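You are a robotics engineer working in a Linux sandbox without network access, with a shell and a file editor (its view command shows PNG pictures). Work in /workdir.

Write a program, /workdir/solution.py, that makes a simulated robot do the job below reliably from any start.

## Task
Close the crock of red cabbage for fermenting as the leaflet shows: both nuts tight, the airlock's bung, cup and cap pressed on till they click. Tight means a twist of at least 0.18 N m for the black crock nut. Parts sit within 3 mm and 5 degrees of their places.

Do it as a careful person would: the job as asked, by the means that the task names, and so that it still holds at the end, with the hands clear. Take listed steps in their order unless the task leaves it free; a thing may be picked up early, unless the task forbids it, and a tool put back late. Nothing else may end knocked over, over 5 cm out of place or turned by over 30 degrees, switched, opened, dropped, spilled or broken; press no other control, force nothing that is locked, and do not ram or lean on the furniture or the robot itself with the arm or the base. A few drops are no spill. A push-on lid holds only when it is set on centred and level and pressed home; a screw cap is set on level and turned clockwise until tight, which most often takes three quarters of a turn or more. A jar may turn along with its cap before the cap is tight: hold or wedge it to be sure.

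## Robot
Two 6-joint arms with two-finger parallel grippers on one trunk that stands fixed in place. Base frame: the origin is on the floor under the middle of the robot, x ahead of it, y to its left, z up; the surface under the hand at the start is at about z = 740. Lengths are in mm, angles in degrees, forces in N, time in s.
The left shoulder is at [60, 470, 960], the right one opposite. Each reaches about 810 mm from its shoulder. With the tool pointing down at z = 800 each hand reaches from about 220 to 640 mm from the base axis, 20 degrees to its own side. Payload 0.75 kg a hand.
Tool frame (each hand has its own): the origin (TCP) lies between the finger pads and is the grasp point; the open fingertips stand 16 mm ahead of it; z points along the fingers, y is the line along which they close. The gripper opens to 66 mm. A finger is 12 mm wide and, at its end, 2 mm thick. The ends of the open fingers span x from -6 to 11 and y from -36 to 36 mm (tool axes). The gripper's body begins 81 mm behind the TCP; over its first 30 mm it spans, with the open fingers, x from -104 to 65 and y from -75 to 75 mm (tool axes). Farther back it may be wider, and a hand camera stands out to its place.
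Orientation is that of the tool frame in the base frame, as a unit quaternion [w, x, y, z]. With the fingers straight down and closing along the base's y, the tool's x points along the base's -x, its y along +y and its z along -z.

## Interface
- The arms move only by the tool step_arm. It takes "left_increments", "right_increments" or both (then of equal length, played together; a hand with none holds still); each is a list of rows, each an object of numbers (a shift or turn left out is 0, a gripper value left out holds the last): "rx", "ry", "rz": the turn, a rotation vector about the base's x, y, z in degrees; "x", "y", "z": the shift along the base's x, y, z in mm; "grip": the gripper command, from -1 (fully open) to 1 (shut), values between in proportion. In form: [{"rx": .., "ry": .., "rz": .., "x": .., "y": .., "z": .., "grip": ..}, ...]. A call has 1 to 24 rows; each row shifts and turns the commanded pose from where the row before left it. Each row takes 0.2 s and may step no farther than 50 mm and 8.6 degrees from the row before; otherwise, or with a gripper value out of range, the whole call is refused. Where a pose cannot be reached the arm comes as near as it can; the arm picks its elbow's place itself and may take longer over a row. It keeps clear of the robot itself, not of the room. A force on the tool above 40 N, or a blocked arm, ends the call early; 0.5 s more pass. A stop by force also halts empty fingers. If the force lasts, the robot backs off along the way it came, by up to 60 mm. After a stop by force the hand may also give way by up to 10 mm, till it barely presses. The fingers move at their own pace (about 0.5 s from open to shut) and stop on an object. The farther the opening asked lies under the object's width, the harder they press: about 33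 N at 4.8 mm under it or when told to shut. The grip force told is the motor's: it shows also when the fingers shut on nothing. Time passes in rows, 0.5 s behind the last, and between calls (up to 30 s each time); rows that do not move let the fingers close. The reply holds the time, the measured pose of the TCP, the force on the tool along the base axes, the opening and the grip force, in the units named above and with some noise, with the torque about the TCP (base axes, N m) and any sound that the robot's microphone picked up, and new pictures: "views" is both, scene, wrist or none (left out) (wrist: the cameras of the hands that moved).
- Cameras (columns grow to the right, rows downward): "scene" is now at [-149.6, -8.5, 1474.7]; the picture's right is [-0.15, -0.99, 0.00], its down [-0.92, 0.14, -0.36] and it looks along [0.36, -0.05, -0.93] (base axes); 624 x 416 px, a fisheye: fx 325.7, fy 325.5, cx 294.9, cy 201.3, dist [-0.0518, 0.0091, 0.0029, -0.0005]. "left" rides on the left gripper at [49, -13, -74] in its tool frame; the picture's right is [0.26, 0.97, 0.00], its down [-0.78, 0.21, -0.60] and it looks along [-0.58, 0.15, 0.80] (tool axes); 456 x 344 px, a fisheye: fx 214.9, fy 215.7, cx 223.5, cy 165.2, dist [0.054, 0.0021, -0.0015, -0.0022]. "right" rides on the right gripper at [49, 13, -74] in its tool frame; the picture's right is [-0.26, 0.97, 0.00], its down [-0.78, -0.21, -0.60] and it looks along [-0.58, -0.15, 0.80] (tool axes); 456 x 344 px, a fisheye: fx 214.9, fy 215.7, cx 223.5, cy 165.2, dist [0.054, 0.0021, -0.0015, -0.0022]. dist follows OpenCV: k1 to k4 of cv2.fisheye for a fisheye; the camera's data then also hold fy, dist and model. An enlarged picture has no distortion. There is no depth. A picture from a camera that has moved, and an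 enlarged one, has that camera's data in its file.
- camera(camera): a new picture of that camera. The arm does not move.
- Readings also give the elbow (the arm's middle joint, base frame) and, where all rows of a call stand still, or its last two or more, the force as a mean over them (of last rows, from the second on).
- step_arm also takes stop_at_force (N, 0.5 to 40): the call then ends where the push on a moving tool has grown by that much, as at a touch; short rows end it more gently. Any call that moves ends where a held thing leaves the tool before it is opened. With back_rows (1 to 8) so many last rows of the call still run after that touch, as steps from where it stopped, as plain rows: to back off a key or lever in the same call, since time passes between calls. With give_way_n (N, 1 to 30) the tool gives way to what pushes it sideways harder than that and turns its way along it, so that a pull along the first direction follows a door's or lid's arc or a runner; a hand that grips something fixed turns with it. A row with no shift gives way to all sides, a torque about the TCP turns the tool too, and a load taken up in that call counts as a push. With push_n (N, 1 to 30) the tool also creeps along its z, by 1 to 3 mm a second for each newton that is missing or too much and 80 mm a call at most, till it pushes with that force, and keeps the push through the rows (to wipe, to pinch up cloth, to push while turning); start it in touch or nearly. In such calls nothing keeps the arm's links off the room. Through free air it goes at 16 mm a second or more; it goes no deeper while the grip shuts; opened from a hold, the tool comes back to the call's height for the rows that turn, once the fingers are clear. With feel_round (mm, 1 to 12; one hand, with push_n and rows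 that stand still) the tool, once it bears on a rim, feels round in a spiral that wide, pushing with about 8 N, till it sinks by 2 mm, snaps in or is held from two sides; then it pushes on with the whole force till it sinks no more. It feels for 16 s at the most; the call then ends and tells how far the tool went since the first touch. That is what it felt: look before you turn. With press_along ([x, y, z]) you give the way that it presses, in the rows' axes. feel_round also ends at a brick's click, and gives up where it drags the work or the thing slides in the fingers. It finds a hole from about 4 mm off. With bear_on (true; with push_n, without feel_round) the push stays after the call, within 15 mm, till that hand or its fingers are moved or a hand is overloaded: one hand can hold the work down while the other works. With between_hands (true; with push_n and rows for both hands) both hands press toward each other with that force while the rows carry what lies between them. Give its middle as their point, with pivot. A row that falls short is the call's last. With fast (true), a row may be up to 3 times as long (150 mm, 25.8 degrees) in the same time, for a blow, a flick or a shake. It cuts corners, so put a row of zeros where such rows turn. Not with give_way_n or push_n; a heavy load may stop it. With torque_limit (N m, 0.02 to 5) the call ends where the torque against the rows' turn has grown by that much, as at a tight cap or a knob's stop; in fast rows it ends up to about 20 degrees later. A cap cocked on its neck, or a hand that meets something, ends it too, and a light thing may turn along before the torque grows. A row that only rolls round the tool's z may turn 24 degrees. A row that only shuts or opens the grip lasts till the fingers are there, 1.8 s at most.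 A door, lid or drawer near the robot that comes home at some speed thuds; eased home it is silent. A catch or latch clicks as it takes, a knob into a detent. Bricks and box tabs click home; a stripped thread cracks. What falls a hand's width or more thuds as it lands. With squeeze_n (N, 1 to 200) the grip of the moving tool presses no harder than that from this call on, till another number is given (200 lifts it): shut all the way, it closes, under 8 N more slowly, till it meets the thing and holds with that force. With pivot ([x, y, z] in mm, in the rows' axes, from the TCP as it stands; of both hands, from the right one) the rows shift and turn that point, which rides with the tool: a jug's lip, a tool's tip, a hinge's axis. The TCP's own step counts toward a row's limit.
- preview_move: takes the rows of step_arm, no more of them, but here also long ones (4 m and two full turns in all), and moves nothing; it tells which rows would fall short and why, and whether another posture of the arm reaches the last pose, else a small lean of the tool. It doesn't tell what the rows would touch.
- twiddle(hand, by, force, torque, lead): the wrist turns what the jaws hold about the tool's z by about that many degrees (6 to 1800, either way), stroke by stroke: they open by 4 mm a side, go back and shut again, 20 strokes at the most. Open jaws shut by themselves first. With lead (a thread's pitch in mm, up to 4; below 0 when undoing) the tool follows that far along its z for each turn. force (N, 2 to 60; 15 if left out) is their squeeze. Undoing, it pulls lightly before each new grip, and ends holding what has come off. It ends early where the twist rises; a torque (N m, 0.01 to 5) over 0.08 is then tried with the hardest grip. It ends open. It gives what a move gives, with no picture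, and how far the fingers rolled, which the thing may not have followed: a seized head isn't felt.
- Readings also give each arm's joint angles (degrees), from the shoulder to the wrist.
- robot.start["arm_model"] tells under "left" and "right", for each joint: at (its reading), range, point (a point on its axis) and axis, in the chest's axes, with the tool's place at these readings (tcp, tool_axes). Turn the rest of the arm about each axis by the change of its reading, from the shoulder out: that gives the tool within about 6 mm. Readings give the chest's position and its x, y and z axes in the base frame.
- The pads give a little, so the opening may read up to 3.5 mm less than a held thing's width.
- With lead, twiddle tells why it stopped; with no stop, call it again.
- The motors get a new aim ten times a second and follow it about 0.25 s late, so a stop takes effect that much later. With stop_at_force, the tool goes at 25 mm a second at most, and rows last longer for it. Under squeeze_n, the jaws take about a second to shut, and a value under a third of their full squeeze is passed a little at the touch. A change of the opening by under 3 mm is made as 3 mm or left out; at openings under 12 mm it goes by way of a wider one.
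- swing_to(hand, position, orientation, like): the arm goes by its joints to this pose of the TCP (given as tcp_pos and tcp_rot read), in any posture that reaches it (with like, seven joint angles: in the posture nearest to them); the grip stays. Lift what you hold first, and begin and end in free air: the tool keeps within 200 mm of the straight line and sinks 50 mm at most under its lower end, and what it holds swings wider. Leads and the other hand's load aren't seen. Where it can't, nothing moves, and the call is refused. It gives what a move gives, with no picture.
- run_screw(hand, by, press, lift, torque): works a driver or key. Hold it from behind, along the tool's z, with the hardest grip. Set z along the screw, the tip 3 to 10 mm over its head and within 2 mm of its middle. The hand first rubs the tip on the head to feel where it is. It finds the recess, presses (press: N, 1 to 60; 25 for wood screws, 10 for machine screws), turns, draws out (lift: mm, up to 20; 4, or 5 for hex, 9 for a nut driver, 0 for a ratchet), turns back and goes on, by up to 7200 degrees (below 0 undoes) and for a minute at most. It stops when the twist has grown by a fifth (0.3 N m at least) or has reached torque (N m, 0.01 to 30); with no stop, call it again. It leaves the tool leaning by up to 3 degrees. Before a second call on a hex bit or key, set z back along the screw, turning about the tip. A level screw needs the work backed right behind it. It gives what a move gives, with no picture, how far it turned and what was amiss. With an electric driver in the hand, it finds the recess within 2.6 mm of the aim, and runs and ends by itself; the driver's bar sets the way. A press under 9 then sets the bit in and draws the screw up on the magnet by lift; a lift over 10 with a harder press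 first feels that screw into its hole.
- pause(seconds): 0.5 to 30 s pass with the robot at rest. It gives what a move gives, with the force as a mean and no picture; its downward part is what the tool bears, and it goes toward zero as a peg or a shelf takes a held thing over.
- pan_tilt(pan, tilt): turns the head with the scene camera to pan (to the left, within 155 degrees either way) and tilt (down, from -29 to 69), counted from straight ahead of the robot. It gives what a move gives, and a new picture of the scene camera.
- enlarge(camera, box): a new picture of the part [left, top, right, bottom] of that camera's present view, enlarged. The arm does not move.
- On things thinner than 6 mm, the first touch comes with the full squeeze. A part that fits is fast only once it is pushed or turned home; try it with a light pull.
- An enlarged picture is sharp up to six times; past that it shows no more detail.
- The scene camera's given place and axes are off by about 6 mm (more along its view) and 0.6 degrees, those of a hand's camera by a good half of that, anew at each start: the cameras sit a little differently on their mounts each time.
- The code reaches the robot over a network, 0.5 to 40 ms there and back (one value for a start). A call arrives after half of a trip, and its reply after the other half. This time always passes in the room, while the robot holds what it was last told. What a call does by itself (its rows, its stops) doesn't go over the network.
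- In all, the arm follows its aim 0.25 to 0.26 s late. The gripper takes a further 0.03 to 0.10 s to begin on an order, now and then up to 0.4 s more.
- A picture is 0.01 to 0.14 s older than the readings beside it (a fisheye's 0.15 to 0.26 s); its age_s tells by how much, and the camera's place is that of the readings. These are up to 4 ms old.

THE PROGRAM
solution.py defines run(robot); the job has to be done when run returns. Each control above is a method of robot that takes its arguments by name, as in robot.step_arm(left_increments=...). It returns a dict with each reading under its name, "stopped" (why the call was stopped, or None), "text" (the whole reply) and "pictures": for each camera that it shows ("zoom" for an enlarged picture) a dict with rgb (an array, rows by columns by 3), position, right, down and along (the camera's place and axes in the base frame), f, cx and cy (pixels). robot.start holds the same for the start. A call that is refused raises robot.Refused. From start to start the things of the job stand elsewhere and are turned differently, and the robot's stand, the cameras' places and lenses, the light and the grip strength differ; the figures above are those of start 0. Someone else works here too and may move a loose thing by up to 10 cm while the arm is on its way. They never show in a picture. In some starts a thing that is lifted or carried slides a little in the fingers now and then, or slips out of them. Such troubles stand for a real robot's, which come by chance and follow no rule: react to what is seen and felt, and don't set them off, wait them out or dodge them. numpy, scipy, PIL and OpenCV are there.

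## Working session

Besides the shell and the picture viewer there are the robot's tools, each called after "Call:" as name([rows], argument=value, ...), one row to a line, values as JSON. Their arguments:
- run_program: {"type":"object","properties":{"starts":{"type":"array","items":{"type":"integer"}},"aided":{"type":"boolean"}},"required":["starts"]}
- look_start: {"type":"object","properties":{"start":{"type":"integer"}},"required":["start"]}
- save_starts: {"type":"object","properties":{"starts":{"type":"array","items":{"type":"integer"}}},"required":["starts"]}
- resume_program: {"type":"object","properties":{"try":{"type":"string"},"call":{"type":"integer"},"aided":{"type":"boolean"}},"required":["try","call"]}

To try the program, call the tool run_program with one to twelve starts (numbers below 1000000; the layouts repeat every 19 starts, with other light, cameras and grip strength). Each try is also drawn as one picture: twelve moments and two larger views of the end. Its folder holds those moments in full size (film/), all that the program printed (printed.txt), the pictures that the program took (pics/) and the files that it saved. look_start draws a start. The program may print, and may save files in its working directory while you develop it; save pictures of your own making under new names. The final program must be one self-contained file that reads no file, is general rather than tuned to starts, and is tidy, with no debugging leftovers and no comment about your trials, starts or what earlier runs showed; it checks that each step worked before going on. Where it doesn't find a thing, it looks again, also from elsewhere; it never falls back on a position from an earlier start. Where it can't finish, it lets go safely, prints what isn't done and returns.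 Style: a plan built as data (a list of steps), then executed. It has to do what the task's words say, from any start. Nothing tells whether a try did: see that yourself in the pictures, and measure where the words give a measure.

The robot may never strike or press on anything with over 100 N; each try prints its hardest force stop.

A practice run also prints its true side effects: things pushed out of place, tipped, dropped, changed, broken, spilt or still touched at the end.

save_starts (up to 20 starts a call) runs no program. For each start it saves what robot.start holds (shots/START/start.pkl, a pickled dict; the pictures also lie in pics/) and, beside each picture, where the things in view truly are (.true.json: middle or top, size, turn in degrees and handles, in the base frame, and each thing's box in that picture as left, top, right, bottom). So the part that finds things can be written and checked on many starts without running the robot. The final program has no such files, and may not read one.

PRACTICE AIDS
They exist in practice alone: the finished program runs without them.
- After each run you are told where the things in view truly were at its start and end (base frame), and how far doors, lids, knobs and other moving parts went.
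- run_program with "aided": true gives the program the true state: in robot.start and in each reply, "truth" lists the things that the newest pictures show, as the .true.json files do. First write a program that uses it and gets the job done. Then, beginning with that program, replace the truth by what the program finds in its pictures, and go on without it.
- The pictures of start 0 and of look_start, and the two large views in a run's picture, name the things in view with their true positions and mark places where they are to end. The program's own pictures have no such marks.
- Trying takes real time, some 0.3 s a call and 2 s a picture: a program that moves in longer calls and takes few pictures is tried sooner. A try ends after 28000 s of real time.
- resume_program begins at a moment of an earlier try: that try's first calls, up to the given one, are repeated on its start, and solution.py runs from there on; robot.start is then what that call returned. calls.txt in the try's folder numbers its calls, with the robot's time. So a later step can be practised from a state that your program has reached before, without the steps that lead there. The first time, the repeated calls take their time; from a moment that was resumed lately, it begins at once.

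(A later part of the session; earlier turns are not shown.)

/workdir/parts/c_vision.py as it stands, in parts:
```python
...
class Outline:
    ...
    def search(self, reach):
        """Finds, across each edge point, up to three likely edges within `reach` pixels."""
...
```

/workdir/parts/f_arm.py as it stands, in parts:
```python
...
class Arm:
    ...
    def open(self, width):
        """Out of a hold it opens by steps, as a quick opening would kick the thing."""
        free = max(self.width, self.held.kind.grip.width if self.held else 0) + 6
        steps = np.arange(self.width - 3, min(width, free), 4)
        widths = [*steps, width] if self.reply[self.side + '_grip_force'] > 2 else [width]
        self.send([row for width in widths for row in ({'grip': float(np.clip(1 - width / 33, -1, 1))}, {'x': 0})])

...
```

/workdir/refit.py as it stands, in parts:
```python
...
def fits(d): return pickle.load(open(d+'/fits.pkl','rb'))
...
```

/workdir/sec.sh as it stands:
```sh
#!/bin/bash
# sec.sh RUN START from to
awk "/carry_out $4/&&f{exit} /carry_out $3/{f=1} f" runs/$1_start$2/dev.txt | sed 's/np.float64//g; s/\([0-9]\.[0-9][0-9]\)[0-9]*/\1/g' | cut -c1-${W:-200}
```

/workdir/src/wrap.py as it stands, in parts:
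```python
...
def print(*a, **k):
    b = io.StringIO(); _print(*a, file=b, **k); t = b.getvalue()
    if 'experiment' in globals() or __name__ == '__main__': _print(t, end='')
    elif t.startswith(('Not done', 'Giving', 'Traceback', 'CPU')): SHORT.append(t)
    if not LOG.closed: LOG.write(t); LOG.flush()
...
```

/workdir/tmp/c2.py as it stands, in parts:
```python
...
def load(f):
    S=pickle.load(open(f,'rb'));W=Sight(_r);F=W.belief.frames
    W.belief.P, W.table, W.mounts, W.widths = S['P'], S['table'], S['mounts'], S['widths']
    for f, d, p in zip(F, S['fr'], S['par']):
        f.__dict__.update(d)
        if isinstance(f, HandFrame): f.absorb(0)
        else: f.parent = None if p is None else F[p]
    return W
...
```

Call:
run_program(starts=[1071,1072,1073,1074,1075,1076,1077,1078,1079,1080,1081,1082])

```text
start 1071: the program ran to its end; ended at 1962 s after 1557 calls; force stops 0; side effects: none; picture: runs/055_start1071/film.png
truly, at the start (base frame, mm): red cabbage crock middle [525.0, 20.0, 806.0], turned -90.0 degrees; cabbage press middle [376.0, 275.0, 761.0], turned -85.0 degrees; crock weight middle [380.0, 93.0, 752.0], turned -82.0 degrees; crock gasket middle [547.0, 261.0, 744.0], turned 90.0 degrees; crock lid middle [542.0, -216.0, 754.0], turned 1.0 degrees; airlock float middle [408.0, -61.0, 759.0], turned 178.0 degrees; black crock nut middle [293.0, 174.0, 749.0], turned -82.0 degrees; black crock nut middle [403.0, 159.0, 749.0], turned 155.0 degrees; airlock bung middle [374.0, 12.0, 752.0], turned 138.0 degrees; airlock cup middle [383.0, -134.0, 776.0], turned -90.0 degrees; airlock cap middle [342.0, -241.0, 750.0], turned -128.0 degrees; airlock holder middle [383.0, -134.0, 750.0], turned -90.0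 degrees
truly, at the end (base frame, mm): red cabbage crock middle [526.0, 18.0, 806.0], turned -88.0 degrees; cabbage press middle [525.0, 18.0, 816.0], turned -147.0 degrees; crock weight middle [526.0, 17.0, 812.0], turned -120.0 degrees; crock gasket middle [525.0, 17.0, 844.0], turned 132.0 degrees; crock lid middle [526.0, 19.0, 863.0], turned 92.0 degrees; airlock float middle [525.0, 19.0, 920.0], turned 170.0 degrees; black crock nut middle [523.0, 113.0, 868.0], turned 49.0 degrees; black crock nut middle [530.0, -77.0, 868.0], turned 62.0 degrees; airlock bung middle [526.0, 19.0, 877.0], turned 97.0 degrees; airlock cup middle [525.0, 19.0, 904.0], turned -73.0 degrees; airlock cap middle [525.0, 19.0, 936.0], turned 154.0 degrees
truly, parts that move: light switch rocker turns from -7 (shut) to 7 (open) degrees: 7 at the start, 7 to 7 on the way, 7 at the end
The left nut is tight at 0.41 N m
The right nut is tight at 0.59 N m
The left nut is tight at 0.44 N m

start 1072: the program ran to its end; ended at 1987 s after 1571 calls; force stops 0; side effects: none; picture: runs/055_start1072/film.png
truly, at the start (base frame, mm): red cabbage crock middle [516.0, 117.0, 806.0], turned -85.0 degrees; cabbage press middle [398.0, 383.0, 761.0], turned -98.0 degrees; crock weight middle [353.0, 236.0, 752.0], turned -16.0 degrees; crock gasket middle [558.0, 352.0, 744.0], turned -90.0 degrees; crock lid middle [550.0, -108.0, 754.0], turned -1.0 degrees; airlock float middle [307.0, 42.0, 759.0], turned 76.0 degrees; black crock nut middle [362.0, 55.0, 749.0], turned 83.0 degrees; black crock nut middle [360.0, 122.0, 749.0], turned 60.0 degrees; airlock bung middle [385.0, -117.0, 752.0], turned 15.0 degrees; airlock cup middle [315.0, -18.0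, 764.0], turned -175.0 degrees; airlock cap middle [344.0, -193.0, 750.0], turned 78.0 degrees; airlock holder middle [360.0, -21.0, 750.0], turned -73.0 degrees; fermenting crock leaflet middle [732.0, 127.0, 943.0], turned -90.0 degrees
truly, at the end (base frame, mm): red cabbage crock middle [509.0, 115.0, 806.0], turned -87.0 degrees; cabbage press middle [510.0, 115.0, 816.0], turned -51.0 degrees; crock weight middle [510.0, 116.0, 812.0], turned 47.0 degrees; crock gasket middle [509.0, 116.0, 844.0], turned -141.0 degrees; crock lid middle [509.0, 116.0, 863.0], turned -87.0 degrees; airlock float middle [509.0, 115.0, 920.0], turned 115.0 degrees; black crock nut middle [515.0, 20.0, 868.0], turned -22.0 degrees; black crock nut middle [504.0, 210.0, 868.0], turned 11.0 degrees; airlock bung middle [509.0, 116.0, 877.0], turned 57.0 degrees; airlock cup middle [508.0, 115.0, 904.0], turned 84.0 degrees; airlock cap middle [508.0, 115.0, 936.0], turned 88.0 degrees
truly, parts that move: light switch rocker turns from -7 (shut) to 7 (open) degrees: 7 at the start, 7 to 7 on the way, 7 at the end
The left nut is tight at 0.50 N m
The right nut is tight at 0.42 N m
The left nut is tight at 0.56 N m

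start 1073: the program ran to its end; ended at 1634 s after 1301 calls; force stops 0; side effects: none; picture: runs/055_start1073/film.png
truly, at the start (base frame, mm): red cabbage crock middle [469.0, 182.0, 806.0], turned 82.0 degrees; cabbage press middle [326.0, 436.0, 761.0], turned 176.0 degrees; crock weight middle [301.0, 319.0, 752.0], turned 2.0 degrees; crock gasket middle [495.0, 413.0, 744.0], turned -93.0 degrees; crock lid middle [490.0, -68.0, 754.0], turned -5.0 degrees; airlock float middle [280.0, -91.0, 759.0], turned -55.0 degrees; black crock nut middle [276.0, 117.0, 749.0], turned -105.0 degrees; black crock nut middle [303.0, -38.0, 749.0], turned -93.0 degrees; airlock bung middle [337.0, 128.0, 752.0], turned -60.0 degrees; airlock cup middle [298.0, 217.0, 760.0], turned 120.0 degrees; airlock cap middle [318.0, -148.0, 750.0], turned 97.0 degrees; airlock holder middle [310.0, 25.0, 750.0], turned -90.0 degrees; fermenting crock leaflet middle [687.0, 177.0, 943.0], turned -92.0 degrees
truly, at the end (base frame, mm): red cabbage crock middle [468.0, 184.0, 806.0], turned 83.0 degrees; cabbage press middle [465.0, 184.0, 816.0], turned -166.0 degrees; crock weight middle [464.0, 184.0, 812.0], turned 20.0 degrees; crock gasket middle [467.0, 184.0, 844.0], turned -133.0 degrees; crock lid middle [467.0, 184.0, 863.0], turned -97.0 degrees; airlock float middle [467.0, 184.0, 920.0], turned -2.0 degrees; black crock nut middle [455.0, 89.0, 868.0], turned -114.0 degrees; black crock nut middle [480.0, 278.0, 868.0], turned -179.0 degrees; airlock bung middle [466.0, 184.0, 877.0], turned -61.0 degrees; airlock cup middle [466.0, 184.0, 904.0], turned -145.0 degrees; airlock cap middle [466.0, 184.0, 936.0], turned 140.0 degrees
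truly, parts that move: light switch rocker turns from -7 (shut) to 7 (open) degrees: 7 at the start, 7 to 7 on the way, 7 at the end
Trouble: the left arm was stopped: stopped in row 7 (left hand): the held thing left the tool; the commanded pose is now the measured one
Trouble: the left arm was stopped: stopped in row 6 (left hand): the held thing left the tool; the commanded pose is now the measured one
The left nut is tight at 0.50 N m
The right nut is tight at 0.39 N m
The left nut is tight at 0.57 N m

start 1074: the program ran to its end; ended at 2010 s after 1660 calls; force stops 0; side effects: none; picture: runs/055_start1074/film.png
truly, at the start (base frame, mm): red cabbage crock middle [525.0, 70.0, 806.0], turned -90.0 degrees; cabbage press middle [401.0, 327.0, 761.0], turned -90.0 degrees; crock weight middle [390.0, 135.0, 752.0], turned 18.0 degrees; crock gasket middle [558.0, 302.0, 744.0], turned -90.0 degrees; crock lid middle [539.0, -171.0, 754.0], turned -3.0 degrees; airlock float middle [339.0, 56.0, 759.0], turned -28.0 degrees; black crock nut middle [397.0, 218.0, 749.0], turned 72.0 degrees; black crock nut middle [324.0, 230.0, 749.0], turned 89.0 degrees; airlock bung middle [358.0, -10.0, 752.0], turned 147.0 degrees; airlock cup middle [301.0, -119.0, 761.0], turned -138.0 degrees; airlock cap middle [359.0, -227.0, 750.0], turned -139.0 degrees; airlock holder middle [349.0, -117.0, 750.0], turned -102.0 degrees; fermenting crock leaflet middle [730.0, 71.0, 943.0], turned -92.0 degrees
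truly, at the end (base frame, mm): red cabbage crock middle [527.0, 64.0, 806.0], turned -87.0 degrees; cabbage press middle [527.0, 64.0, 816.0], turned -161.0 degrees; crock weight middle [528.0, 64.0, 812.0], turned -4.0 degrees; crock gasket middle [526.0, 65.0, 844.0], turned -32.0 degrees; crock lid middle [526.0, 64.0, 863.0], turned 92.0 degrees; airlock float middle [527.0, 65.0, 920.0], turned -50.0 degrees; black crock nut middle [523.0, 159.0, 868.0], turned -59.0 degrees; black crock nut middle [531.0, -31.0, 868.0], turned 7.0 degrees; airlock bung middle [526.0, 64.0, 877.0], turned 113.0 degrees; airlock cup middle [526.0, 64.0, 904.0], turned -171.0 degrees; airlock cap middle [526.0, 64.0, 936.0], turned -51.0 degrees
truly, parts that move: light switch rocker turns from -7 (shut) to 7 (open) degrees: 7 at the start, 7 to 7 on the way, 7 at the end
The left nut is tight at 0.38 N m
The right nut is tight at 0.31 N m
The left nut is tight at 0.53 N m

start 1075: the program ran to its end; ended at 1881 s after 1483 calls; force stops 0; side effects: none; picture: runs/055_start1075/film.png
truly, at the start (base frame, mm): red cabbage crock middle [529.0, -25.0, 806.0], turned -95.0 degrees; cabbage press middle [369.0, 197.0, 761.0], turned 56.0 degrees; crock weight middle [375.0, 72.0, 752.0], turned -92.0 degrees; crock gasket middle [561.0, 204.0, 744.0], turned -92.0 degrees; crock lid middle [542.0, -273.0, 754.0], turned -5.0 degrees; airlock float middle [312.0, -174.0, 759.0], turned -60.0 degrees; black crock nut middle [383.0, -210.0, 749.0], turned -94.0 degrees; black crock nut middle [336.0, 3.0, 749.0], turned 122.0 degrees; airlock bung middle [369.0, -65.0, 752.0], turned 177.0 degrees; airlock cup middle [373.0, -147.0, 776.0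], turned -76.0 degrees; airlock cap middle [378.0, -310.0, 750.0], turned 12.0 degrees; airlock holder middle [373.0, -147.0, 750.0], turned -76.0 degrees
truly, at the end (base frame, mm): red cabbage crock middle [531.0, -27.0, 806.0], turned -93.0 degrees; cabbage press middle [532.0, -27.0, 816.0], turned 127.0 degrees; crock weight middle [533.0, -27.0, 812.0], turned -101.0 degrees; crock gasket middle [531.0, -27.0, 844.0], turned -157.0 degrees; crock lid middle [531.0, -27.0, 863.0], turned 87.0 degrees; airlock float middle [531.0, -26.0, 920.0], turned 119.0 degrees; black crock nut middle [536.0, 68.0, 868.0], turned 80.0 degrees; black crock nut middle [526.0, -122.0, 868.0], turned 18.0 degrees; airlock bung middle [531.0, -27.0, 877.0], turned -133.0 degrees; airlock cup middle [531.0, -27.0, 904.0], turned -24.0 degrees; airlock cap middle [531.0, -28.0, 936.0], turned -176.0 degrees
truly, parts that move: light switch rocker turns from -7 (shut) to 7 (open) degrees: 7 at the start, 7 to 7 on the way, 7 at the end
The left nut is tight at 0.42 N m
The right nut is tight at 0.59 N m
The left nut is tight at 0.59 N m

start 1076: the program ran to its end; ended at 2319 s after 1730 calls; force stops 0; side effects: none; picture: runs/055_start1076/film.png
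truly, at the start (base frame, mm): red cabbage crock middle [575.0, -30.0, 806.0], turned -90.0 degrees; cabbage press middle [429.0, 231.0, 761.0], turned -47.0 degrees; crock weight middle [406.0, 80.0, 752.0], turned -99.0 degrees; crock gasket middle [608.0, 202.0, 744.0], turned -90.0 degrees; crock lid middle [598.0, -247.0, 754.0], turned -9.0 degrees; airlock float middle [428.0, -75.0, 759.0], turned 51.0 degrees; black crock nut middle [497.0, 106.0, 749.0], turned -3.0 degrees; black crock nut middle [429.0, 5.0, 749.0], turned 139.0 degrees; airlock bung middle [372.0, -98.0, 752.0], turned -177.0 degrees; airlock cup middle [404.0, -162.0, 776.0], turned -85.0 degrees; airlock cap middle [431.0, -320.0, 750.0], turned 27.0 degrees; airlock holder middle [404.0, -162.0, 750.0], turned -85.0 degrees; fermenting crock leaflet middle [766.0, -35.0, 943.0], turned -90.0 degrees
truly, at the end (base frame, mm): red cabbage crock middle [576.0, -33.0, 806.0], turned -90.0 degrees; cabbage press middle [578.0, -32.0, 816.0], turned -87.0 degrees; crock weight middle [578.0, -33.0, 812.0], turned -29.0 degrees; crock gasket middle [575.0, -33.0, 844.0], turned -72.0 degrees; crock lid middle [577.0, -33.0, 863.0], turned -90.0 degrees; airlock float middle [575.0, -34.0, 920.0], turned 120.0 degrees; black crock nut middle [576.0, -128.0, 868.0], turned -27.0 degrees; black crock nut middle [576.0, 62.0, 868.0], turned 3.0 degrees; airlock bung middle [577.0, -33.0, 877.0], turned -118.0 degrees; airlock cup middle [576.0, -34.0, 904.0], turned 180.0 degrees; airlock cap middle [576.0, -34.0, 936.0], turned 122.0 degrees
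truly, parts that move: light switch rocker turns from -7 (shut) to 7 (open) degrees: 7 at the start, 7 to 7 on the way, 7 at the end
Trouble: the left arm was stopped: stopped in row 11 (left hand): the held thing left the tool; the commanded pose is now the measured one
The left nut is tight at 0.37 N m
The right nut is tight at 0.65 N m
The left nut is tight at 0.56 N m

start 1077: the program ran to its end; ended at 1688 s after 1360 calls; force stops 0; side effects: none; picture: runs/055_start1077/film.png
truly, at the start (base frame, mm): red cabbage crock middle [474.0, 141.0, 806.0], turned -93.0 degrees; cabbage press middle [344.0, 382.0, 761.0], turned -90.0 degrees; crock weight middle [335.0, 254.0, 752.0], turned -83.0 degrees; crock gasket middle [504.0, 355.0, 744.0], turned 94.0 degrees; crock lid middle [502.0, -134.0, 754.0], turned 0.0 degrees; airlock float middle [276.0, -72.0, 759.0], turned 37.0 degrees; black crock nut middle [338.0, 163.0, 749.0], turned -70.0 degrees; black crock nut middle [269.0, 257.0, 749.0], turned 63.0 degrees; airlock bung middle [348.0, 110.0, 752.0], turned -93.0 degrees; airlock cup middle [324.0, 11.0, 776.0], turned -91.0 degrees; airlock cap middle [316.0, -154.0, 750.0], turned -6.0 degrees; airlock holder middle [324.0, 11.0, 750.0], turned -91.0 degrees; fermenting crock leaflet middle [685.0, 123.0, 943.0], turned -92.0 degrees
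truly, at the end (base frame, mm): red cabbage crock middle [473.0, 142.0, 806.0], turned -93.0 degrees; cabbage press middle [472.0, 142.0, 816.0], turned -112.0 degrees; crock weight middle [473.0, 142.0, 812.0], turned -31.0 degrees; crock gasket middle [472.0, 143.0, 844.0], turned 79.0 degrees; crock lid middle [474.0, 143.0, 863.0], turned 87.0 degrees; airlock float middle [475.0, 144.0, 920.0], turned 73.0 degrees; black crock nut middle [468.0, 47.0, 868.0], turned 84.0 degrees; black crock nut middle [478.0, 237.0, 868.0], turned -77.0 degrees; airlock bung middle [474.0, 143.0, 877.0], turned -107.0 degrees; airlock cup middle [474.0, 143.0, 904.0], turned -74.0 degrees; airlock cap middle [473.0, 144.0, 936.0], turned 17.0 degrees
truly, parts that move: light switch rocker turns from -7 (shut) to 7 (open) degrees: 7 at the start, 7 to 7 on the way, 7 at the end
The left nut is tight at 0.47 N m
The right nut is tight at 0.60 N m
The left nut is tight at 0.59 N m

start 1078: the program ran to its end; ended at 1687 s after 1323 calls; force stops 0; side effects: none; picture: runs/055_start1078/film.png
truly, at the start (base frame, mm): red cabbage crock middle [480.0, 145.0, 806.0], turned -90.0 degrees; cabbage press middle [292.0, 427.0, 761.0], turned 167.0 degrees; crock weight middle [325.0, 307.0, 752.0], turned -170.0 degrees; crock gasket middle [483.0, 378.0, 744.0], turned -20.0 degrees; crock lid middle [500.0, -73.0, 754.0], turned 4.0 degrees; airlock float middle [275.0, -111.0, 759.0], turned 36.0 degrees; black crock nut middle [308.0, 153.0, 749.0], turned 103.0 degrees; black crock nut middle [349.0, 225.0, 749.0], turned 68.0 degrees; airlock bung middle [278.0, 77.0, 752.0], turned -99.0 degrees; airlock cup middle [284.0, -6.0,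 775.0], turned -152.0 degrees; airlock cap middle [331.0, -108.0, 750.0], turned 175.0 degrees; airlock holder middle [316.0, 2.0, 750.0], turned -98.0 degrees; fermenting crock leaflet middle [679.0, 170.0, 943.0], turned -90.0 degrees
truly, at the end (base frame, mm): red cabbage crock middle [480.0, 144.0, 806.0], turned -87.0 degrees; cabbage press middle [479.0, 144.0, 816.0], turned -125.0 degrees; crock weight middle [480.0, 144.0, 812.0], turned -152.0 degrees; crock gasket middle [479.0, 145.0, 844.0], turned -47.0 degrees; crock lid middle [479.0, 144.0, 863.0], turned -87.0 degrees; airlock float middle [479.0, 143.0, 920.0], turned 108.0 degrees; black crock nut middle [484.0, 49.0, 868.0], turned 22.0 degrees; black crock nut middle [475.0, 239.0, 868.0], turned -107.0 degrees; airlock bung middle [479.0, 144.0, 877.0], turned -18.0 degrees; airlock cup middle [478.0, 144.0, 904.0], turned -164.0 degrees; airlock cap middle [478.0, 144.0, 936.0], turned -153.0 degrees
truly, parts that move: light switch rocker turns from -7 (shut) to 7 (open) degrees: 7 at the start, 7 to 7 on the way, 7 at the end
The left nut is tight at 0.49 N m
The right nut is tight at 0.48 N m
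The left nut is tight at 0.55 N m

start 1079: the program ran to its end; ended at 1911 s after 1532 calls; force stops 0; side effects: none; picture: runs/055_start1079/film.png
truly, at the start (base frame, mm): red cabbage crock middle [508.0, 39.0, 806.0], turned 103.0 degrees; cabbage press middle [372.0, 269.0, 761.0], turned -85.0 degrees; crock weight middle [356.0, 140.0, 752.0], turned 97.0 degrees; crock gasket middle [550.0, 256.0, 744.0], turned -92.0 degrees; crock lid middle [511.0, -208.0, 754.0], turned -1.0 degrees; airlock float middle [307.0, -63.0, 759.0], turned -28.0 degrees; black crock nut middle [370.0, 58.0, 749.0], turned 89.0 degrees; black crock nut middle [305.0, 45.0, 749.0], turned 86.0 degrees; airlock bung middle [371.0, -48.0, 752.0], turned 25.0 degrees; airlock cup middle [343.0, -166.0, 760.0], turned 45.0 degrees; airlock cap middle [348.0, -300.0, 750.0], turned -116.0 degrees; airlock holder middle [360.0, -122.0, 750.0], turned -89.0 degrees; fermenting crock leaflet middle [729.0, 20.0, 943.0], turned -90.0 degrees
truly, at the end (base frame, mm): red cabbage crock middle [509.0, 39.0, 806.0], turned 103.0 degrees; cabbage press middle [509.0, 39.0, 816.0], turned -36.0 degrees; crock weight middle [510.0, 39.0, 812.0], turned 167.0 degrees; crock gasket middle [508.0, 39.0, 844.0], turned -82.0 degrees; crock lid middle [509.0, 40.0, 863.0], turned 103.0 degrees; airlock float middle [509.0, 37.0, 921.0], turned 26.0 degrees; black crock nut middle [488.0, 132.0, 868.0], turned -58.0 degrees; black crock nut middle [530.0, -54.0, 868.0], turned 15.0 degrees; airlock bung middle [509.0, 40.0, 878.0], turned -17.0 degrees; airlock cup middle [508.0, 39.0, 905.0], turned -126.0 degrees; airlock cap middle [508.0, 39.0, 937.0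], turned 168.0 degrees
truly, parts that move: light switch rocker turns from -7 (shut) to 7 (open) degrees: 7 at the start, 7 to 7 on the way, 7 at the end
The left nut is tight at 0.44 N m
The right nut is tight at 0.58 N m
The left nut is tight at 0.52 N m

start 1080: the program ran to its end; ended at 1768 s after 1372 calls; force stops 0; side effects: none; picture: runs/055_start1080/film.png
truly, at the start (base frame, mm): red cabbage crock middle [483.0, 53.0, 806.0], turned -91.0 degrees; cabbage press middle [346.0, 326.0, 761.0], turned -2.0 degrees; crock weight middle [331.0, 199.0, 752.0], turned -101.0 degrees; crock gasket middle [508.0, 302.0, 744.0], turned -90.0 degrees; crock lid middle [497.0, -149.0, 754.0], turned 0.0 degrees; airlock float middle [433.0, -274.0, 759.0], turned 102.0 degrees; black crock nut middle [324.0, -1.0, 749.0], turned 157.0 degrees; black crock nut middle [265.0, 18.0, 749.0], turned 171.0 degrees; airlock bung middle [327.0, -137.0, 752.0], turned -90.0 degrees; airlock cup middle [311.0, 98.0, 760.0], turned -84.0 degrees; airlock cap middle [297.0, -199.0, 750.0], turned -101.0 degrees; airlock holder middle [310.0, -75.0, 750.0], turned -90.0 degrees; fermenting crock leaflet middle [694.0, 76.0, 943.0], turned -89.0 degrees
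truly, at the end (base frame, mm): red cabbage crock middle [482.0, 53.0, 806.0], turned -96.0 degrees; cabbage press middle [480.0, 53.0, 816.0], turned 47.0 degrees; crock weight middle [480.0, 54.0, 812.0], turned -76.0 degrees; crock gasket middle [482.0, 53.0, 844.0], turned -41.0 degrees; crock lid middle [482.0, 52.0, 863.0], turned -96.0 degrees; airlock float middle [480.0, 53.0, 920.0], turned 45.0 degrees; black crock nut middle [493.0, 147.0, 868.0], turned 33.0 degrees; black crock nut middle [471.0, -41.0, 868.0], turned 94.0 degrees; airlock bung middle [482.0, 52.0, 877.0], turned -31.0 degrees; airlock cup middle [481.0, 52.0, 905.0], turned 68.0 degrees; airlock cap middle [481.0, 52.0, 936.0], turned 177.0 degrees
truly, parts that move: light switch rocker turns from -7 (shut) to 7 (open) degrees: 7 at the start, 7 to 7 on the way, 7 at the end
Trouble: the weight is not where it was
The left nut is tight at 0.48 N m
The right nut is tight at 0.44 N m
The left nut is tight at 0.48 N m
Trouble: the float is not where it was

start 1081: the program ran to its end; ended at 1782 s after 1443 calls; force stops 0; side effects: none; picture: runs/055_start1081/film.png
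truly, at the start (base frame, mm): red cabbage crock middle [477.0, 95.0, 806.0], turned -89.0 degrees; cabbage press middle [346.0, 312.0, 761.0], turned -101.0 degrees; crock weight middle [321.0, 139.0, 752.0], turned -16.0 degrees; crock gasket middle [521.0, 306.0, 744.0], turned -100.0 degrees; crock lid middle [513.0, -171.0, 754.0], turned 5.0 degrees; airlock float middle [448.0, -43.0, 759.0], turned -178.0 degrees; black crock nut middle [318.0, 67.0, 749.0], turned -63.0 degrees; black crock nut middle [265.0, 74.0, 749.0], turned 177.0 degrees; airlock bung middle [315.0, -10.0, 752.0], turned -105.0 degrees; airlock cup middle [308.0, -94.0, 776.0], turned -70.0 degrees; airlock cap middle [345.0, -203.0, 750.0], turned -125.0 degrees; airlock holder middle [308.0, -94.0, 750.0], turned -70.0 degrees; fermenting crock leaflet middle [685.0, 64.0, 943.0], turned -89.0 degrees
truly, at the end (base frame, mm): red cabbage crock middle [476.0, 94.0, 806.0], turned -93.0 degrees; cabbage press middle [476.0, 94.0, 816.0], turned -55.0 degrees; crock weight middle [476.0, 94.0, 812.0], turned 45.0 degrees; crock gasket middle [475.0, 94.0, 844.0], turned -74.0 degrees; crock lid middle [475.0, 94.0, 863.0], turned 87.0 degrees; airlock float middle [473.0, 93.0, 920.0], turned 102.0 degrees; black crock nut middle [471.0, -1.0, 868.0], turned -41.0 degrees; black crock nut middle [481.0, 189.0, 868.0], turned 20.0 degrees; airlock bung middle [475.0, 94.0, 877.0], turned -79.0 degrees; airlock cup middle [475.0, 94.0, 904.0], turned -44.0 degrees; airlock cap middle [474.0, 93.0, 936.0], turned 156.0 degrees
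truly, parts that move: light switch rocker turns from -7 (shut) to 7 (open) degrees: 7 at the start, 7 to 7 on the way, 7 at the end
The left nut is tight at 0.41 N m
The right nut is tight at 0.63 N m
The left nut is tight at 0.53 N m

start 1082: the program ran to its end; ended at 1801 s after 1461 calls; force stops 0; side effects: none; picture: runs/055_start1082/film.png
truly, at the start (base frame, mm): red cabbage crock middle [522.0, 6.0, 806.0], turned -89.0 degrees; cabbage press middle [368.0, 311.0, 761.0], turned 119.0 degrees; crock weight middle [327.0, 156.0, 752.0], turned 173.0 degrees; crock gasket middle [558.0, 252.0, 744.0], turned -90.0 degrees; crock lid middle [547.0, -226.0, 754.0], turned 2.0 degrees; airlock float middle [391.0, -197.0, 759.0], turned -87.0 degrees; black crock nut middle [359.0, 90.0, 749.0], turned 173.0 degrees; black crock nut middle [325.0, 17.0, 749.0], turned -82.0 degrees; airlock bung middle [400.0, -42.0, 752.0], turned 111.0 degrees; airlock cup middle [318.0, -56.0, 760.0], turned -143.0 degrees; airlock cap middle [342.0, -270.0, 750.0], turned 166.0 degrees; airlock holder middle [360.0, -125.0, 750.0], turned -90.0 degrees; fermenting crock leaflet middle [732.0, 17.0, 943.0], turned -88.0 degrees
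truly, at the end (base frame, mm): red cabbage crock middle [519.0, 4.0, 806.0], turned -89.0 degrees; cabbage press middle [518.0, 3.0, 816.0], turned 161.0 degrees; crock weight middle [518.0, 4.0, 812.0], turned -126.0 degrees; crock gasket middle [518.0, 4.0, 844.0], turned -148.0 degrees; crock lid middle [519.0, 4.0, 863.0], turned 90.0 degrees; airlock float middle [516.0, 2.0, 921.0], turned -21.0 degrees; black crock nut middle [518.0, 99.0, 868.0], turned 103.0 degrees; black crock nut middle [520.0, -91.0, 868.0], turned -81.0 degrees; airlock bung middle [519.0, 4.0, 878.0], turned 83.0 degrees; airlock cup middle [518.0, 3.0, 905.0], turned -159.0 degrees; airlock cap middle [517.0, 3.0, 937.0], turned -101.0 degrees
truly, parts that move: light switch rocker turns from -7 (shut) to 7 (open) degrees: 7 at the start, 7 to 7 on the way, 7 at the end
The left nut is tight at 0.38 N m
The right nut is tight at 0.30 N m
The left nut is tight at 0.52 N m
```

```bash
cd /workdir && cat > tmp/ln.py <<'E'
import pickle,glob,sys,re,numpy as np
np.set_printoptions(precision=1,suppress=True,linewidth=220,sign=' ',floatmode='fixed')
A=[]
for d in sorted(glob.glob('/workdir/runs/%s_*'%sys.argv[1])):
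    L=pickle.load(open(d+'/log.pkl','rb')); txt=open(d+'/dev.txt').read(); F=pickle.load(open(d+'/fits.pkl','rb'))
    def c(upto,k): return np.array([t for l in L if l[0]<=upto for t in l[3].get('truth') or [] if t['name'].endswith(k)][-1]['centre'][:2])
    def bel(upto,k,h):
        f=[f for f in F if f['n']<=upto][-1]['snap']['things']; return (f[k][0][:3,3]+h*f[k][0][:3,2]-f['crock'][0][:3,3])[:2]
    try:
        nf=int(re.search(r'>> (\d+) carry_out float',txt)[1]); m=re.search(r'>> (\d+) carry_out cap',txt); nc=int(m[1])
        e=re.search(r'>> (\d+) (carry_out crock|withdraw)',txt[m.end():]); sec=txt[m.end():m.end()+e.start()] if e else txt[m.end():]
        after=sec[sec.rindex('  press '):]
    except Exception as x: print(d,x); continue
    ch=[int(x) for x in re.findall(r'>> (\d+) check',after)]
    if not ch: continue
    side=re.findall(r'check (\w+)',after)[0]
    k='cabbage crock'
    row=[c(nf+6,'cup')-c(nf+6,k),c(nc+6,'cup')-c(nc+6,k),c(ch[0]+4,'cap')-c(ch[0]+4,k),bel(ch[0]+4,'cap',10.5),c(ch[-1]+4,'cap')-c(ch[-1]+4,k),bel(ch[-1]+4,'cap',10.5),c(9999,'cap')-c(9999,k),c(9999,'lid')-c(9999,k),c(nc+6,'float')-c(nc+6,'cup'),c(9999,'float')-c(9999,'cup')]
    A.append(np.concatenate(row)); print(d[-4:],side[0],len(ch),*row)
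print('cup after cup | after float | cap clicked, bel | centred, bel | end | lid | float-cup before cap, end')
print('mean    ',*np.mean(A,0).reshape(-1,2)); print('std     ',*np.std(A,0).reshape(-1,2))
E
python3 tmp/ln.py '05[12]'
```

```text
1034 l 3 [ 0.0  1.0] [ 0.0  1.0] [ 0.0  1.0] [ 0.9  1.2] [ 0.0  1.0] [ 0.5  1.2] [ 0.0  1.0] [ 0.0  1.0] [-1.0  0.0] [-1.0  0.0]
1035 l 1 [ 1.0 -1.0] [ 1.0 -1.0] [-1.0  0.0] [ 0.1  0.4] [-1.0  0.0] [ 0.1  0.4] [-1.0  0.0] [ 1.0 -1.0] [ 1.0 -1.0] [ 1.0 -1.0]
/workdir/runs/051_start1036 'NoneType' object is not subscriptable
1037 r 3 [ 0.0  0.0] [ 0.0  0.0] [ 0.0  2.0] [ 0.4  1.8] [-1.0  1.0] [-0.2  0.8] [-1.0  0.0] [ 0.0  0.0] [ 1.0 -1.0] [ 1.0 -1.0]
1038 r 3 [-2.0 -1.0] [-2.0 -1.0] [-3.0 -3.0] [-2.0 -2.3] [-3.0 -2.0] [-1.3 -1.1] [-3.0 -1.0] [-1.0 -1.0] [-2.0 -2.0] [-2.0 -1.0]
1039 l 2 [ 0.0  0.0] [ 0.0  0.0] [-1.0  1.0] [-0.2  1.0] [-1.0  0.0] [-0.1  0.8] [-1.0  0.0] [ 0.0  0.0] [ 0.0  1.0] [ 1.0  1.0]
1040 l 2 [-1.0  1.0] [-1.0  1.0] [-2.0  2.0] [-0.4  1.4] [-2.0  1.0] [-0.2  1.0] [-2.0  1.0] [-1.0  1.0] [ 2.0 -1.0] [ 1.0 -1.0]
1041 r 3 [-1.0  0.0] [-1.0  0.0] [-3.0 -3.0] [-1.5 -2.2] [-3.0 -2.0] [-1.2 -1.4] [-4.0 -2.0] [-1.0  1.0] [ 2.0 -1.0] [ 1.0 -1.0]
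1043 r 2 [ 0.0  0.0] [ 0.0  0.0] [ 0.0  1.0] [ 1.3  1.2] [-1.0  0.0] [ 0.6  0.3] [-1.0  0.0] [-1.0  0.0] [-1.0  1.0] [ 0.0  0.0]
1044 r 1 [ 0.0 -1.0] [ 0.0 -1.0] [-1.0 -1.0] [ 0.2 -0.9] [-1.0 -1.0] [ 0.2 -0.9] [ 0.0 -1.0] [ 0.0 -1.0] [ 2.0  0.0] [ 1.0  0.0]
1045 r 1 [-2.0  0.0] [-2.0  0.0] [-2.0  0.0] [-0.7 -0.3] [-2.0  0.0] [-0.7 -0.3] [-2.0  1.0] [-1.0  1.0] [-1.0  2.0] [-1.0  2.0]
1046 r 3 [-1.0  1.0] [-1.0  1.0] [-2.0  0.0] [-1.4 -0.2] [-3.0 -1.0] [-1.8 -1.2] [-2.0 -1.0] [ 0.0  1.0] [ 1.0 -1.0] [ 0.0 -2.0]
1047 l 3 [ 0.0  1.0] [ 0.0  1.0] [-2.0  2.0] [-0.8  1.6] [-1.0  1.0] [-0.0  1.3] [-1.0  1.0] [ 0.0  1.0] [-2.0  1.0] [-1.0  2.0]
1048 r 3 [ 0.0 -1.0] [ 0.0 -1.0] [-2.0 -3.0] [-0.2 -2.2] [-2.0 -3.0] [-0.4 -1.9] [-1.0 -3.0] [ 0.0  0.0] [-1.0  0.0] [-1.0  0.0]
1049 l 3 [ 0.0  1.0] [ 0.0  1.0] [-1.0  2.0] [-0.2  1.2] [-1.0  1.0] [-0.0  0.9] [-1.0  2.0] [ 1.0  1.0] [ 1.0  1.0] [ 0.0  1.0]
1050 r 3 [ 0.0  1.0] [ 0.0  1.0] [ 1.0  1.0] [ 1.3  1.2] [ 0.0  1.0] [ 0.1  1.0] [ 0.0  1.0] [ 0.0  1.0] [ 0.0  2.0] [ 0.0  1.0]
1051 r 1 [ 0.0  1.0] [ 0.0  1.0] [-2.0 -1.0] [-0.1 -0.4] [-2.0 -1.0] [-0.1 -0.4] [-1.0 -1.0] [ 0.0  0.0] [ 0.0 -2.0] [ 0.0 -2.0]
1052 r 1 [ 0.0  1.0] [ 0.0  1.0] [-1.0  0.0] [ 0.6  0.3] [-1.0  0.0] [ 0.6  0.3] [ 0.0  1.0] [ 0.0  1.0] [ 1.0  0.0] [ 1.0  0.0]
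1053 l 1 [ 0.0  1.0] [ 0.0  1.0] [-1.0  1.0] [-0.4  0.6] [-1.0  1.0] [-0.4  0.6] [ 0.0  0.0] [ 0.0  1.0] [ 2.0 -1.0] [ 1.0 -2.0]
1054 l 1 [ 0.0  0.0] [ 0.0  0.0] [-1.0  0.0] [ 0.3  0.4] [-1.0  0.0] [ 0.3  0.4] [-1.0  0.0] [ 0.0  0.0] [ 1.0 -1.0] [ 1.0 -1.0]
1055 l 1 [-1.0  0.0] [-1.0  0.0] [-1.0  0.0] [ 0.5  0.2] [-1.0  0.0] [ 0.5  0.2] [-1.0  0.0] [-1.0  0.0] [ 2.0 -1.0] [ 1.0 -1.0]
1056 r 1 [ 1.0  0.0] [ 1.0  0.0] [ 0.0 -1.0] [-0.8 -0.1] [ 0.0 -1.0] [-0.8 -0.1] [ 0.0  0.0] [ 1.0  0.0] [-2.0  1.0] [-1.0  1.0]
1057 r 1 [ 0.0  2.0] [ 0.0  2.0] [-1.0  1.0] [-0.0  1.0] [-1.0  1.0] [-0.0  1.0] [-1.0  1.0] [ 0.0  2.0] [ 1.0  0.0] [ 2.0  0.0]
1058 l 3 [ 1.0  1.0] [ 1.0  1.0] [ 0.0  2.0] [ 0.7  1.2] [-1.0  1.0] [ 0.2  1.1] [-1.0  1.0] [ 1.0  1.0] [ 0.0 -2.0] [ 0.0 -1.0]
cup after cup | after float | cap clicked, bel | centred, bel | end | lid | float-cup before cap, end
mean     [-0.2  0.3] [-0.2  0.3] [-1.1  0.2] [-0.1  0.3] [-1.3 -0.1] [-0.2  0.2] [-1.1  0.0] [-0.1  0.4] [ 0.3 -0.2] [ 0.2 -0.3]
std      [ 0.8  0.8] [ 0.8  0.8] [ 1.0  1.6] [ 0.8  1.2] [ 0.9  1.1] [ 0.6  0.9] [ 1.0  1.1] [ 0.7  0.8] [ 1.3  1.2] [ 1.0  1.2]
```

```bash
cd /workdir && python3 tmp/wr.py '05[12]' float | cut -c1-150; W=190 ./sec.sh 052 1049 float crock | grep -v "^   v[0-9]" | head -70
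```

```text
1034 l z [ 2.  -1.8 -9.6] y [ 5.7  8.2] w 21>51 tcp moved [-0.7  0.6 -0.6] bel tilt [ 0.6  0.2] t 2 h 931.0 in [-1.  0.] out [-1.  0.] press [ 0.  1.]
1035 l z [ 2.2 -2.3 -9.5] y [ 7.7  6.3] w 21>51 tcp moved [ 0.2  1.1 -2.6] bel tilt [ 0.4 -0.1] t 3 h 931.0 in [ 0.  0.] out [ 1. -1.] press [-1.  1.]
1036 l z [ 3.7 -2.7 -8.9] y [ 5.6  8.3] w 21>51 tcp moved [-0.2  0.8 -0.7] bel tilt [-0.5  0.6] t 2 h 931.0 in [   7.  339.] out [   6.  340.] press [
1037 r z [ 4.3 -4.4 -7.9] y [-7.4 -6.7] w 21>51 tcp moved [ 0.2 -0.2 -4.3] bel tilt [ 0.3 -0.4] t 3 h 931.0 in [ 1.  1.] out [ 1.  1.] press [-1. -0.]
1038 r z [ 5.8 -4.2 -7. ] y [-5.8 -8.1] w 21>51 tcp moved [ 0.6  0.6 -0.1] bel tilt [-1.3  1.6] t 1 h 930.0 in [-2.  1.] out [-2.  2.] press [ 0. -0.]
1039 l z [ 1.9 -0.8 -9.8] y [ 4.2  9.1] w 21>51 tcp moved [-0.2 -0.2 -0.3] bel tilt [ 0.6 -0.2] t 3 h 930.0 in [ 0.  1.] out [ 0.  1.] press [ 0.  0.]
1040 l z [ 3.5 -2.8 -9. ] y [ 5.8  8.1] w 21>51 tcp moved [-0.3 -0.2 -1. ] bel tilt [ 1.1 -0.5] t 4 h 932.0 in [ 1. -1.] out [ 2. -1.] press [ 0.  0.]
1041 l z [ 3.8 -3.1 -8.7] y [ 7.2  6.9] w 21>51 tcp moved [-0.2 -0.2 -1.2] bel tilt [ 0.7 -1.2] t 4 h 931.0 in [ 2. -1.] out [ 2. -1.] press [ 1.  0.]
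1043 r z [ 4.8 -6.1 -6.3] y [-7.9 -6.1] w 21>51 tcp moved [-0.1  0.1 -0.4] bel tilt [ 0.7 -1.1] t 3 h 933.0 in [-1. -0.] out [-1. -1.] press [-1. -0.]
1044 r z [ 4.  -4.2 -8.2] y [-6.9 -7.2] w 21>51 tcp moved [ 0.3  1.5 -2.1] bel tilt [ 0.1 -0. ] t 3 h 932.0 in [ 1. -0.] out [ 2. -0.] press [-1. -1.]
1045 r z [ 6.7 -2.3 -7.1] y [ 3.1  9.5] w 21>51 tcp moved [-0.3 -0.  -3.7] bel tilt [-1.2  1.2] t 0 h 931.0 in [-2. -0.] out [-1. -2.] press [ 1. -1.]
1046 l z [ 3.2 -3.6 -8.8] y [ 7.1  7.1] w 20>51 tcp moved [-0.7  0.3 -4. ] bel tilt [-0.9 -0.4] t 1 h 929.0 in [ 0. -1.] out [ 1. -1.] press [ 1.  0.]
1047 l z [ 3.6 -1.5 -9.2] y [ 4.2  9.1] w 21>51 tcp moved [-0.7  0.3 -0.3] bel tilt [-1.4  1. ] t 1 h 932.0 in [-1.  1.] out [-2.  1.] press [ 0.  1.]
1048 l z [ 3.8 -2.6 -8.9] y [ 6.6  7.5] w 21>51 tcp moved [-0.8  0.7 -3.3] bel tilt [-0.6 -0.3] t 2 h 932.0 in [-1.  0.] out [-1.  0.] press [-1.  0.]
1049 l z [ 4.7 -3.8 -8. ] y [ 7.   7.1] w 21>51 tcp moved [-0.3  0.2 -2. ] bel tilt [-1.   0.8] t 1 h 932.0 in [-1.  1.] out [ 1.  1.] press [ 1. -2.]
1050 r z [ 3.4 -3.5 -8.7] y [-6.8 -7.3] w 21>51 tcp moved [-0.8 -0.  -1.5] bel tilt [-0.1 -0.3] t 2 h 931.0 in [ 0. -1.] out [ 0. -2.] press [ 0.  1.]
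1051 r z [ 4.4 -5.5 -7.1] y [-7.7 -6.4] w 21>51 tcp moved [-0.4  0.7 -2.6] bel tilt [-1.2  1. ] t 1 h 932.0 in [-1.  1.] out [ 0.  2.] press [ 0. -1.]
1052 l z [ 4.2 -4.2 -8. ] y [ 7.3  6.8] w 21>51 tcp moved [-0.2  0.5 -1.4] bel tilt [-0.4  0.5] t 2 h 931.0 in [ 0.  0.] out [ 1.  0.] press [ 0. -1.]
1053 l z [ 2.  -1.9 -9.6] y [ 6.  8.] w 21>51 tcp moved [ 0.3  0.  -1.4] bel tilt [ 0.1  0.6] t 2 h 932.0 in [ 0. -1.] out [ 2. -1.] press [-1. -1.] [
1054 l z [ 2.5 -2.2 -9.4] y [ 7.2  6.9] w 21>51 tcp moved [-0.3 -0.2 -2.5] bel tilt [ 0.7 -0.2] t 3 h 930.0 in [ 0.  0.] out [ 1. -1.] press [ 1.  0.]
1055 l z [ 3.4 -2.9 -9. ] y [ 6.5  7.6] w 21>51 tcp moved [-0.2  0.8 -3.2] bel tilt [ 0.1 -0.2] t 3 h 931.0 in [ 0.  0.] out [ 2. -1.] press [ 0.  1.]
1056 r z [ 4.  -4.4 -8. ] y [-7.5 -6.6] w 21>51 tcp moved [ 0.4  0.3 -1.1] bel tilt [ 0.4 -0.2] t 2 h 930.0 in [-2. -0.] out [-2. -1.] press [ 0. -0.]
1057 r z [ 5.3 -4.2 -7.4] y [-6.1 -7.9] w 21>51 tcp moved [ 0.4  0.6 -3.5] bel tilt [ 0.8 -1. ] t 5 h 932.0 in [ 0.  1.] out [ 1. -0.] press [-1.  1.]
1058 l z [ 1.4 -1.5 -9.8] y [ 7.8  6.3] w 21>51 tcp moved [-0.3  0.1 -1.4] bel tilt [ 0.5 -0.2] t 2 h 931.0 in [ 0. -1.] out [ 0. -2.] press [-3.  0.]
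>> 1583 carry_out float
>> 1583 survey 
   vs truth: crock [2, 2, 0] t0/0; press [1, 3, 0] t0/0; weight [3, 2, 0] t0/0; gasket [1, 2, 0] t0/0; lid [2, 2, 0] t0/0; float [2, 1, 0] t0/0; nut [2, 2, 0] t0/0; nut [1, 2, 0] t1/0; bung 
>> 1588 pick left float
gripped float 20.7 31.0
   vs truth: float [2, 1, 0] t1/1 @[358.0, -132.0, 795.0] [775.0, 814.0]
>> 1608 check left float
offset [-1.54  1.02 74.86 -0.82 -0.17 -0.06]
   vs truth: float [3, 2, -1] t1/1 @[561.0, 74.0, 996.0] [976.0, 1015.0]; cup [3, 2, 0] t0/0 @[563.0, 72.0, 904.0] [873.0, 935.0]
>> 1613 check left float
offset [ 0.92  0.06 59.59 -0.48 -0.91 -0.07]
   vs truth: float [3, 2, 0] t1/1 @[563.0, 73.0, 980.0] [961.0, 1000.0]; cup [3, 2, 0] t0/0 @[563.0, 72.0, 904.0] [873.0, 935.0]
>> 1624 check left float
offset [-1.12  0.08 40.46 -0.6  -0.95 -0.13]
   vs truth: float [2, 2, 0] t1/1 @[562.0, 73.0, 961.0] [942.0, 980.0]; cup [3, 2, 0] t0/0 @[563.0, 72.0, 904.0] [873.0, 935.0]
>> 1645 check left float
offset [-0.39  0.28 11.75 -0.71 -0.87  0.17]
   vs truth: float [3, 2, 1] t1/1 @[562.0, 73.0, 932.0] [913.0, 952.0]; cup [2, 2, 0] t0/0 @[563.0, 72.0, 904.0] [873.0, 935.0]
>> 1649 leave left float
laid float [ -0.39  -0.62  30.13  -0.37  -1.21 115.26] [(0.49), (0.74)]
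   vs truth: float [2, 1, 1] t0/0 @[564.0, 73.0, 920.0] [901.0, 939.0]; cup [3, 2, 0] t0/0 @[563.0, 72.0, 904.0] [873.0, 935.0]
>> 1654 carry_out cap
>> 1654 survey 
   vs truth: crock [2, 3, 0] t0/0; press [1, 3, 0] t0/0; weight [3, 3, 0] t0/0; gasket [1, 2, 0] t0/0; lid [2, 2, 0] t0/0; float [1, 2, 1] t0/0; nut [2, 2, 0] t0/0; nut [1, 3, 0] t1/0; bung 
>> 1659 pick right cap
gripped cap 44.8 30.7
   vs truth: cap [2, 1, 1] t2/0 @[376.0, -215.0, 793.0] [783.0, 804.0]
>> 1681 set_down right
laid cap [379.47  -2.6  740.15  -0.58   1.49  34.78] [(0.80), (0.83)]
>> 1698 survey 
   vs truth: crock [2, 3, 0] t0/0; press [1, 3, 0] t0/0; weight [3, 3, 0] t0/0; gasket [1, 2, 0] t0/0; lid [2, 2, 0] t0/0; float [1, 2, 1] t0/0; nut [2, 2, 0] t0/0; nut [1, 3, 0] t1/0; bung 
>> 1703 pick left cap
gripped cap 45.1 31.2
   vs truth: cap [2, 0, 1] t0/1 @[381.0, -5.0, 795.0] [784.0, 806.0]
>> 1724 check left cap
offset [-2.95 -0.02 48.09  0.81  0.66 -0.48]
   vs truth: cup [2, 2, 0] t0/0 @[563.0, 72.0, 904.0] [873.0, 935.0]; cap [3, 2, 1] t1/1 @[560.0, 72.0, 983.0] [973.0, 994.0]
>> 1729 check left cap
offset [-0.75  0.98 28.29  0.18 -0.05  0.42]
   vs truth: cup [2, 2, 0] t0/0 @[563.0, 72.0, 904.0] [873.0, 935.0]; cap [3, 2, 1] t0/1 @[562.0, 73.0, 963.0] [952.0, 975.0]
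>> 1738 check left cap
offset [-0.1   0.54 16.55  0.17 -0.17  0.06]
   vs truth: cup [2, 2, 0] t0/0 @[563.0, 72.0, 904.0] [873.0, 935.0]; cap [2, 2, 0] t0/1 @[563.0, 73.0, 952.0] [941.0, 963.0]
>> 1757 check left cap
offset [ 1.02 -0.69  1.46 -0.91 -0.38  0.06]
   vs truth: cup [1, 2, 0] t0/0 @[564.0, 72.0, 904.0] [873.0, 935.0]; cap [2, 2, 0] t1/2 @[564.0, 72.0, 937.0] [925.0, 948.0]
  press 1762 [ 0.86 -0.48  0.94 -0.79 -0.39  0.11] [-2.2, 1.4, 3.5] 45.1
  press 1763 [ 0.16  0.05  0.79 -0.25 -0.23 -0.28] [-1.9, 0.8, 4.5] 45.1
  press 1764 [ 0.16  0.05  0.79 -0.25 -0.23 -0.28] [6.6, -5.6, 9.1] 45.1
  press 1765 [ 0.17  0.15  0.6  -0.27 -0.43  0.01] [6.3, -5.4, 11.5] 45.1
   [1766 step_arm] heard: snap
  press 1766 [-0.52  0.24  0.26 -0.26 -0.06 -0.04] [0.3, 0.6, 10.2] 45.1
  press 1767 [-0.47  0.31  0.21 -0.19 -0.19  0.01] [9.0, -7.1, 16.0] 45.1
  press 1768 [-0.47  0.31  0.21 -0.19 -0.19  0.01] [3.9, -2.7, 17.6] 45.1
  press 1769 [-0.47  0.31  0.21 -0.19 -0.19  0.01] [3.3, -2.5, 19.7] 45.1
>> 1770 check left cap
offset [ 0.12 -0.02  0.55  0.27  0.79  0.  ]
   vs truth: cup [2, 3, 0] t1/1 @[563.0, 72.0, 904.0] [873.0, 936.0]; cap [3, 2, 0] t0/1 @[562.0, 73.0, 936.0] [925.0, 947.0]
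  centre [ 0.16 -1.19]
>> 1781 check left cap
offset [ 0.95 -0.65  0.43 -0.29 -0.05  0.11]
   vs truth: cup [2, 2, 0] t1/0 @[563.0, 72.0, 904.0] [873.0, 936.0]; cap [3, 2, 0] t1/0 @[563.0, 72.0, 936.0] [925.0, 947.0]
  centre [-1.08 -0.29]
>> 1792 check left cap
offset [-0.03 -0.07  0.5   0.11  0.38  0.23]
   vs truth: cup [2, 3, 0] t1/1 @[563.0, 72.0, 904.0] [873.0, 936.0]; cap [3, 3, 0] t0/1 @[562.0, 72.0, 936.0] [925.0, 947.0]
laid cap [   0.06   -0.02   53.06   -0.94   -1.92 -174.92] [(0.78), (0.76)]
```

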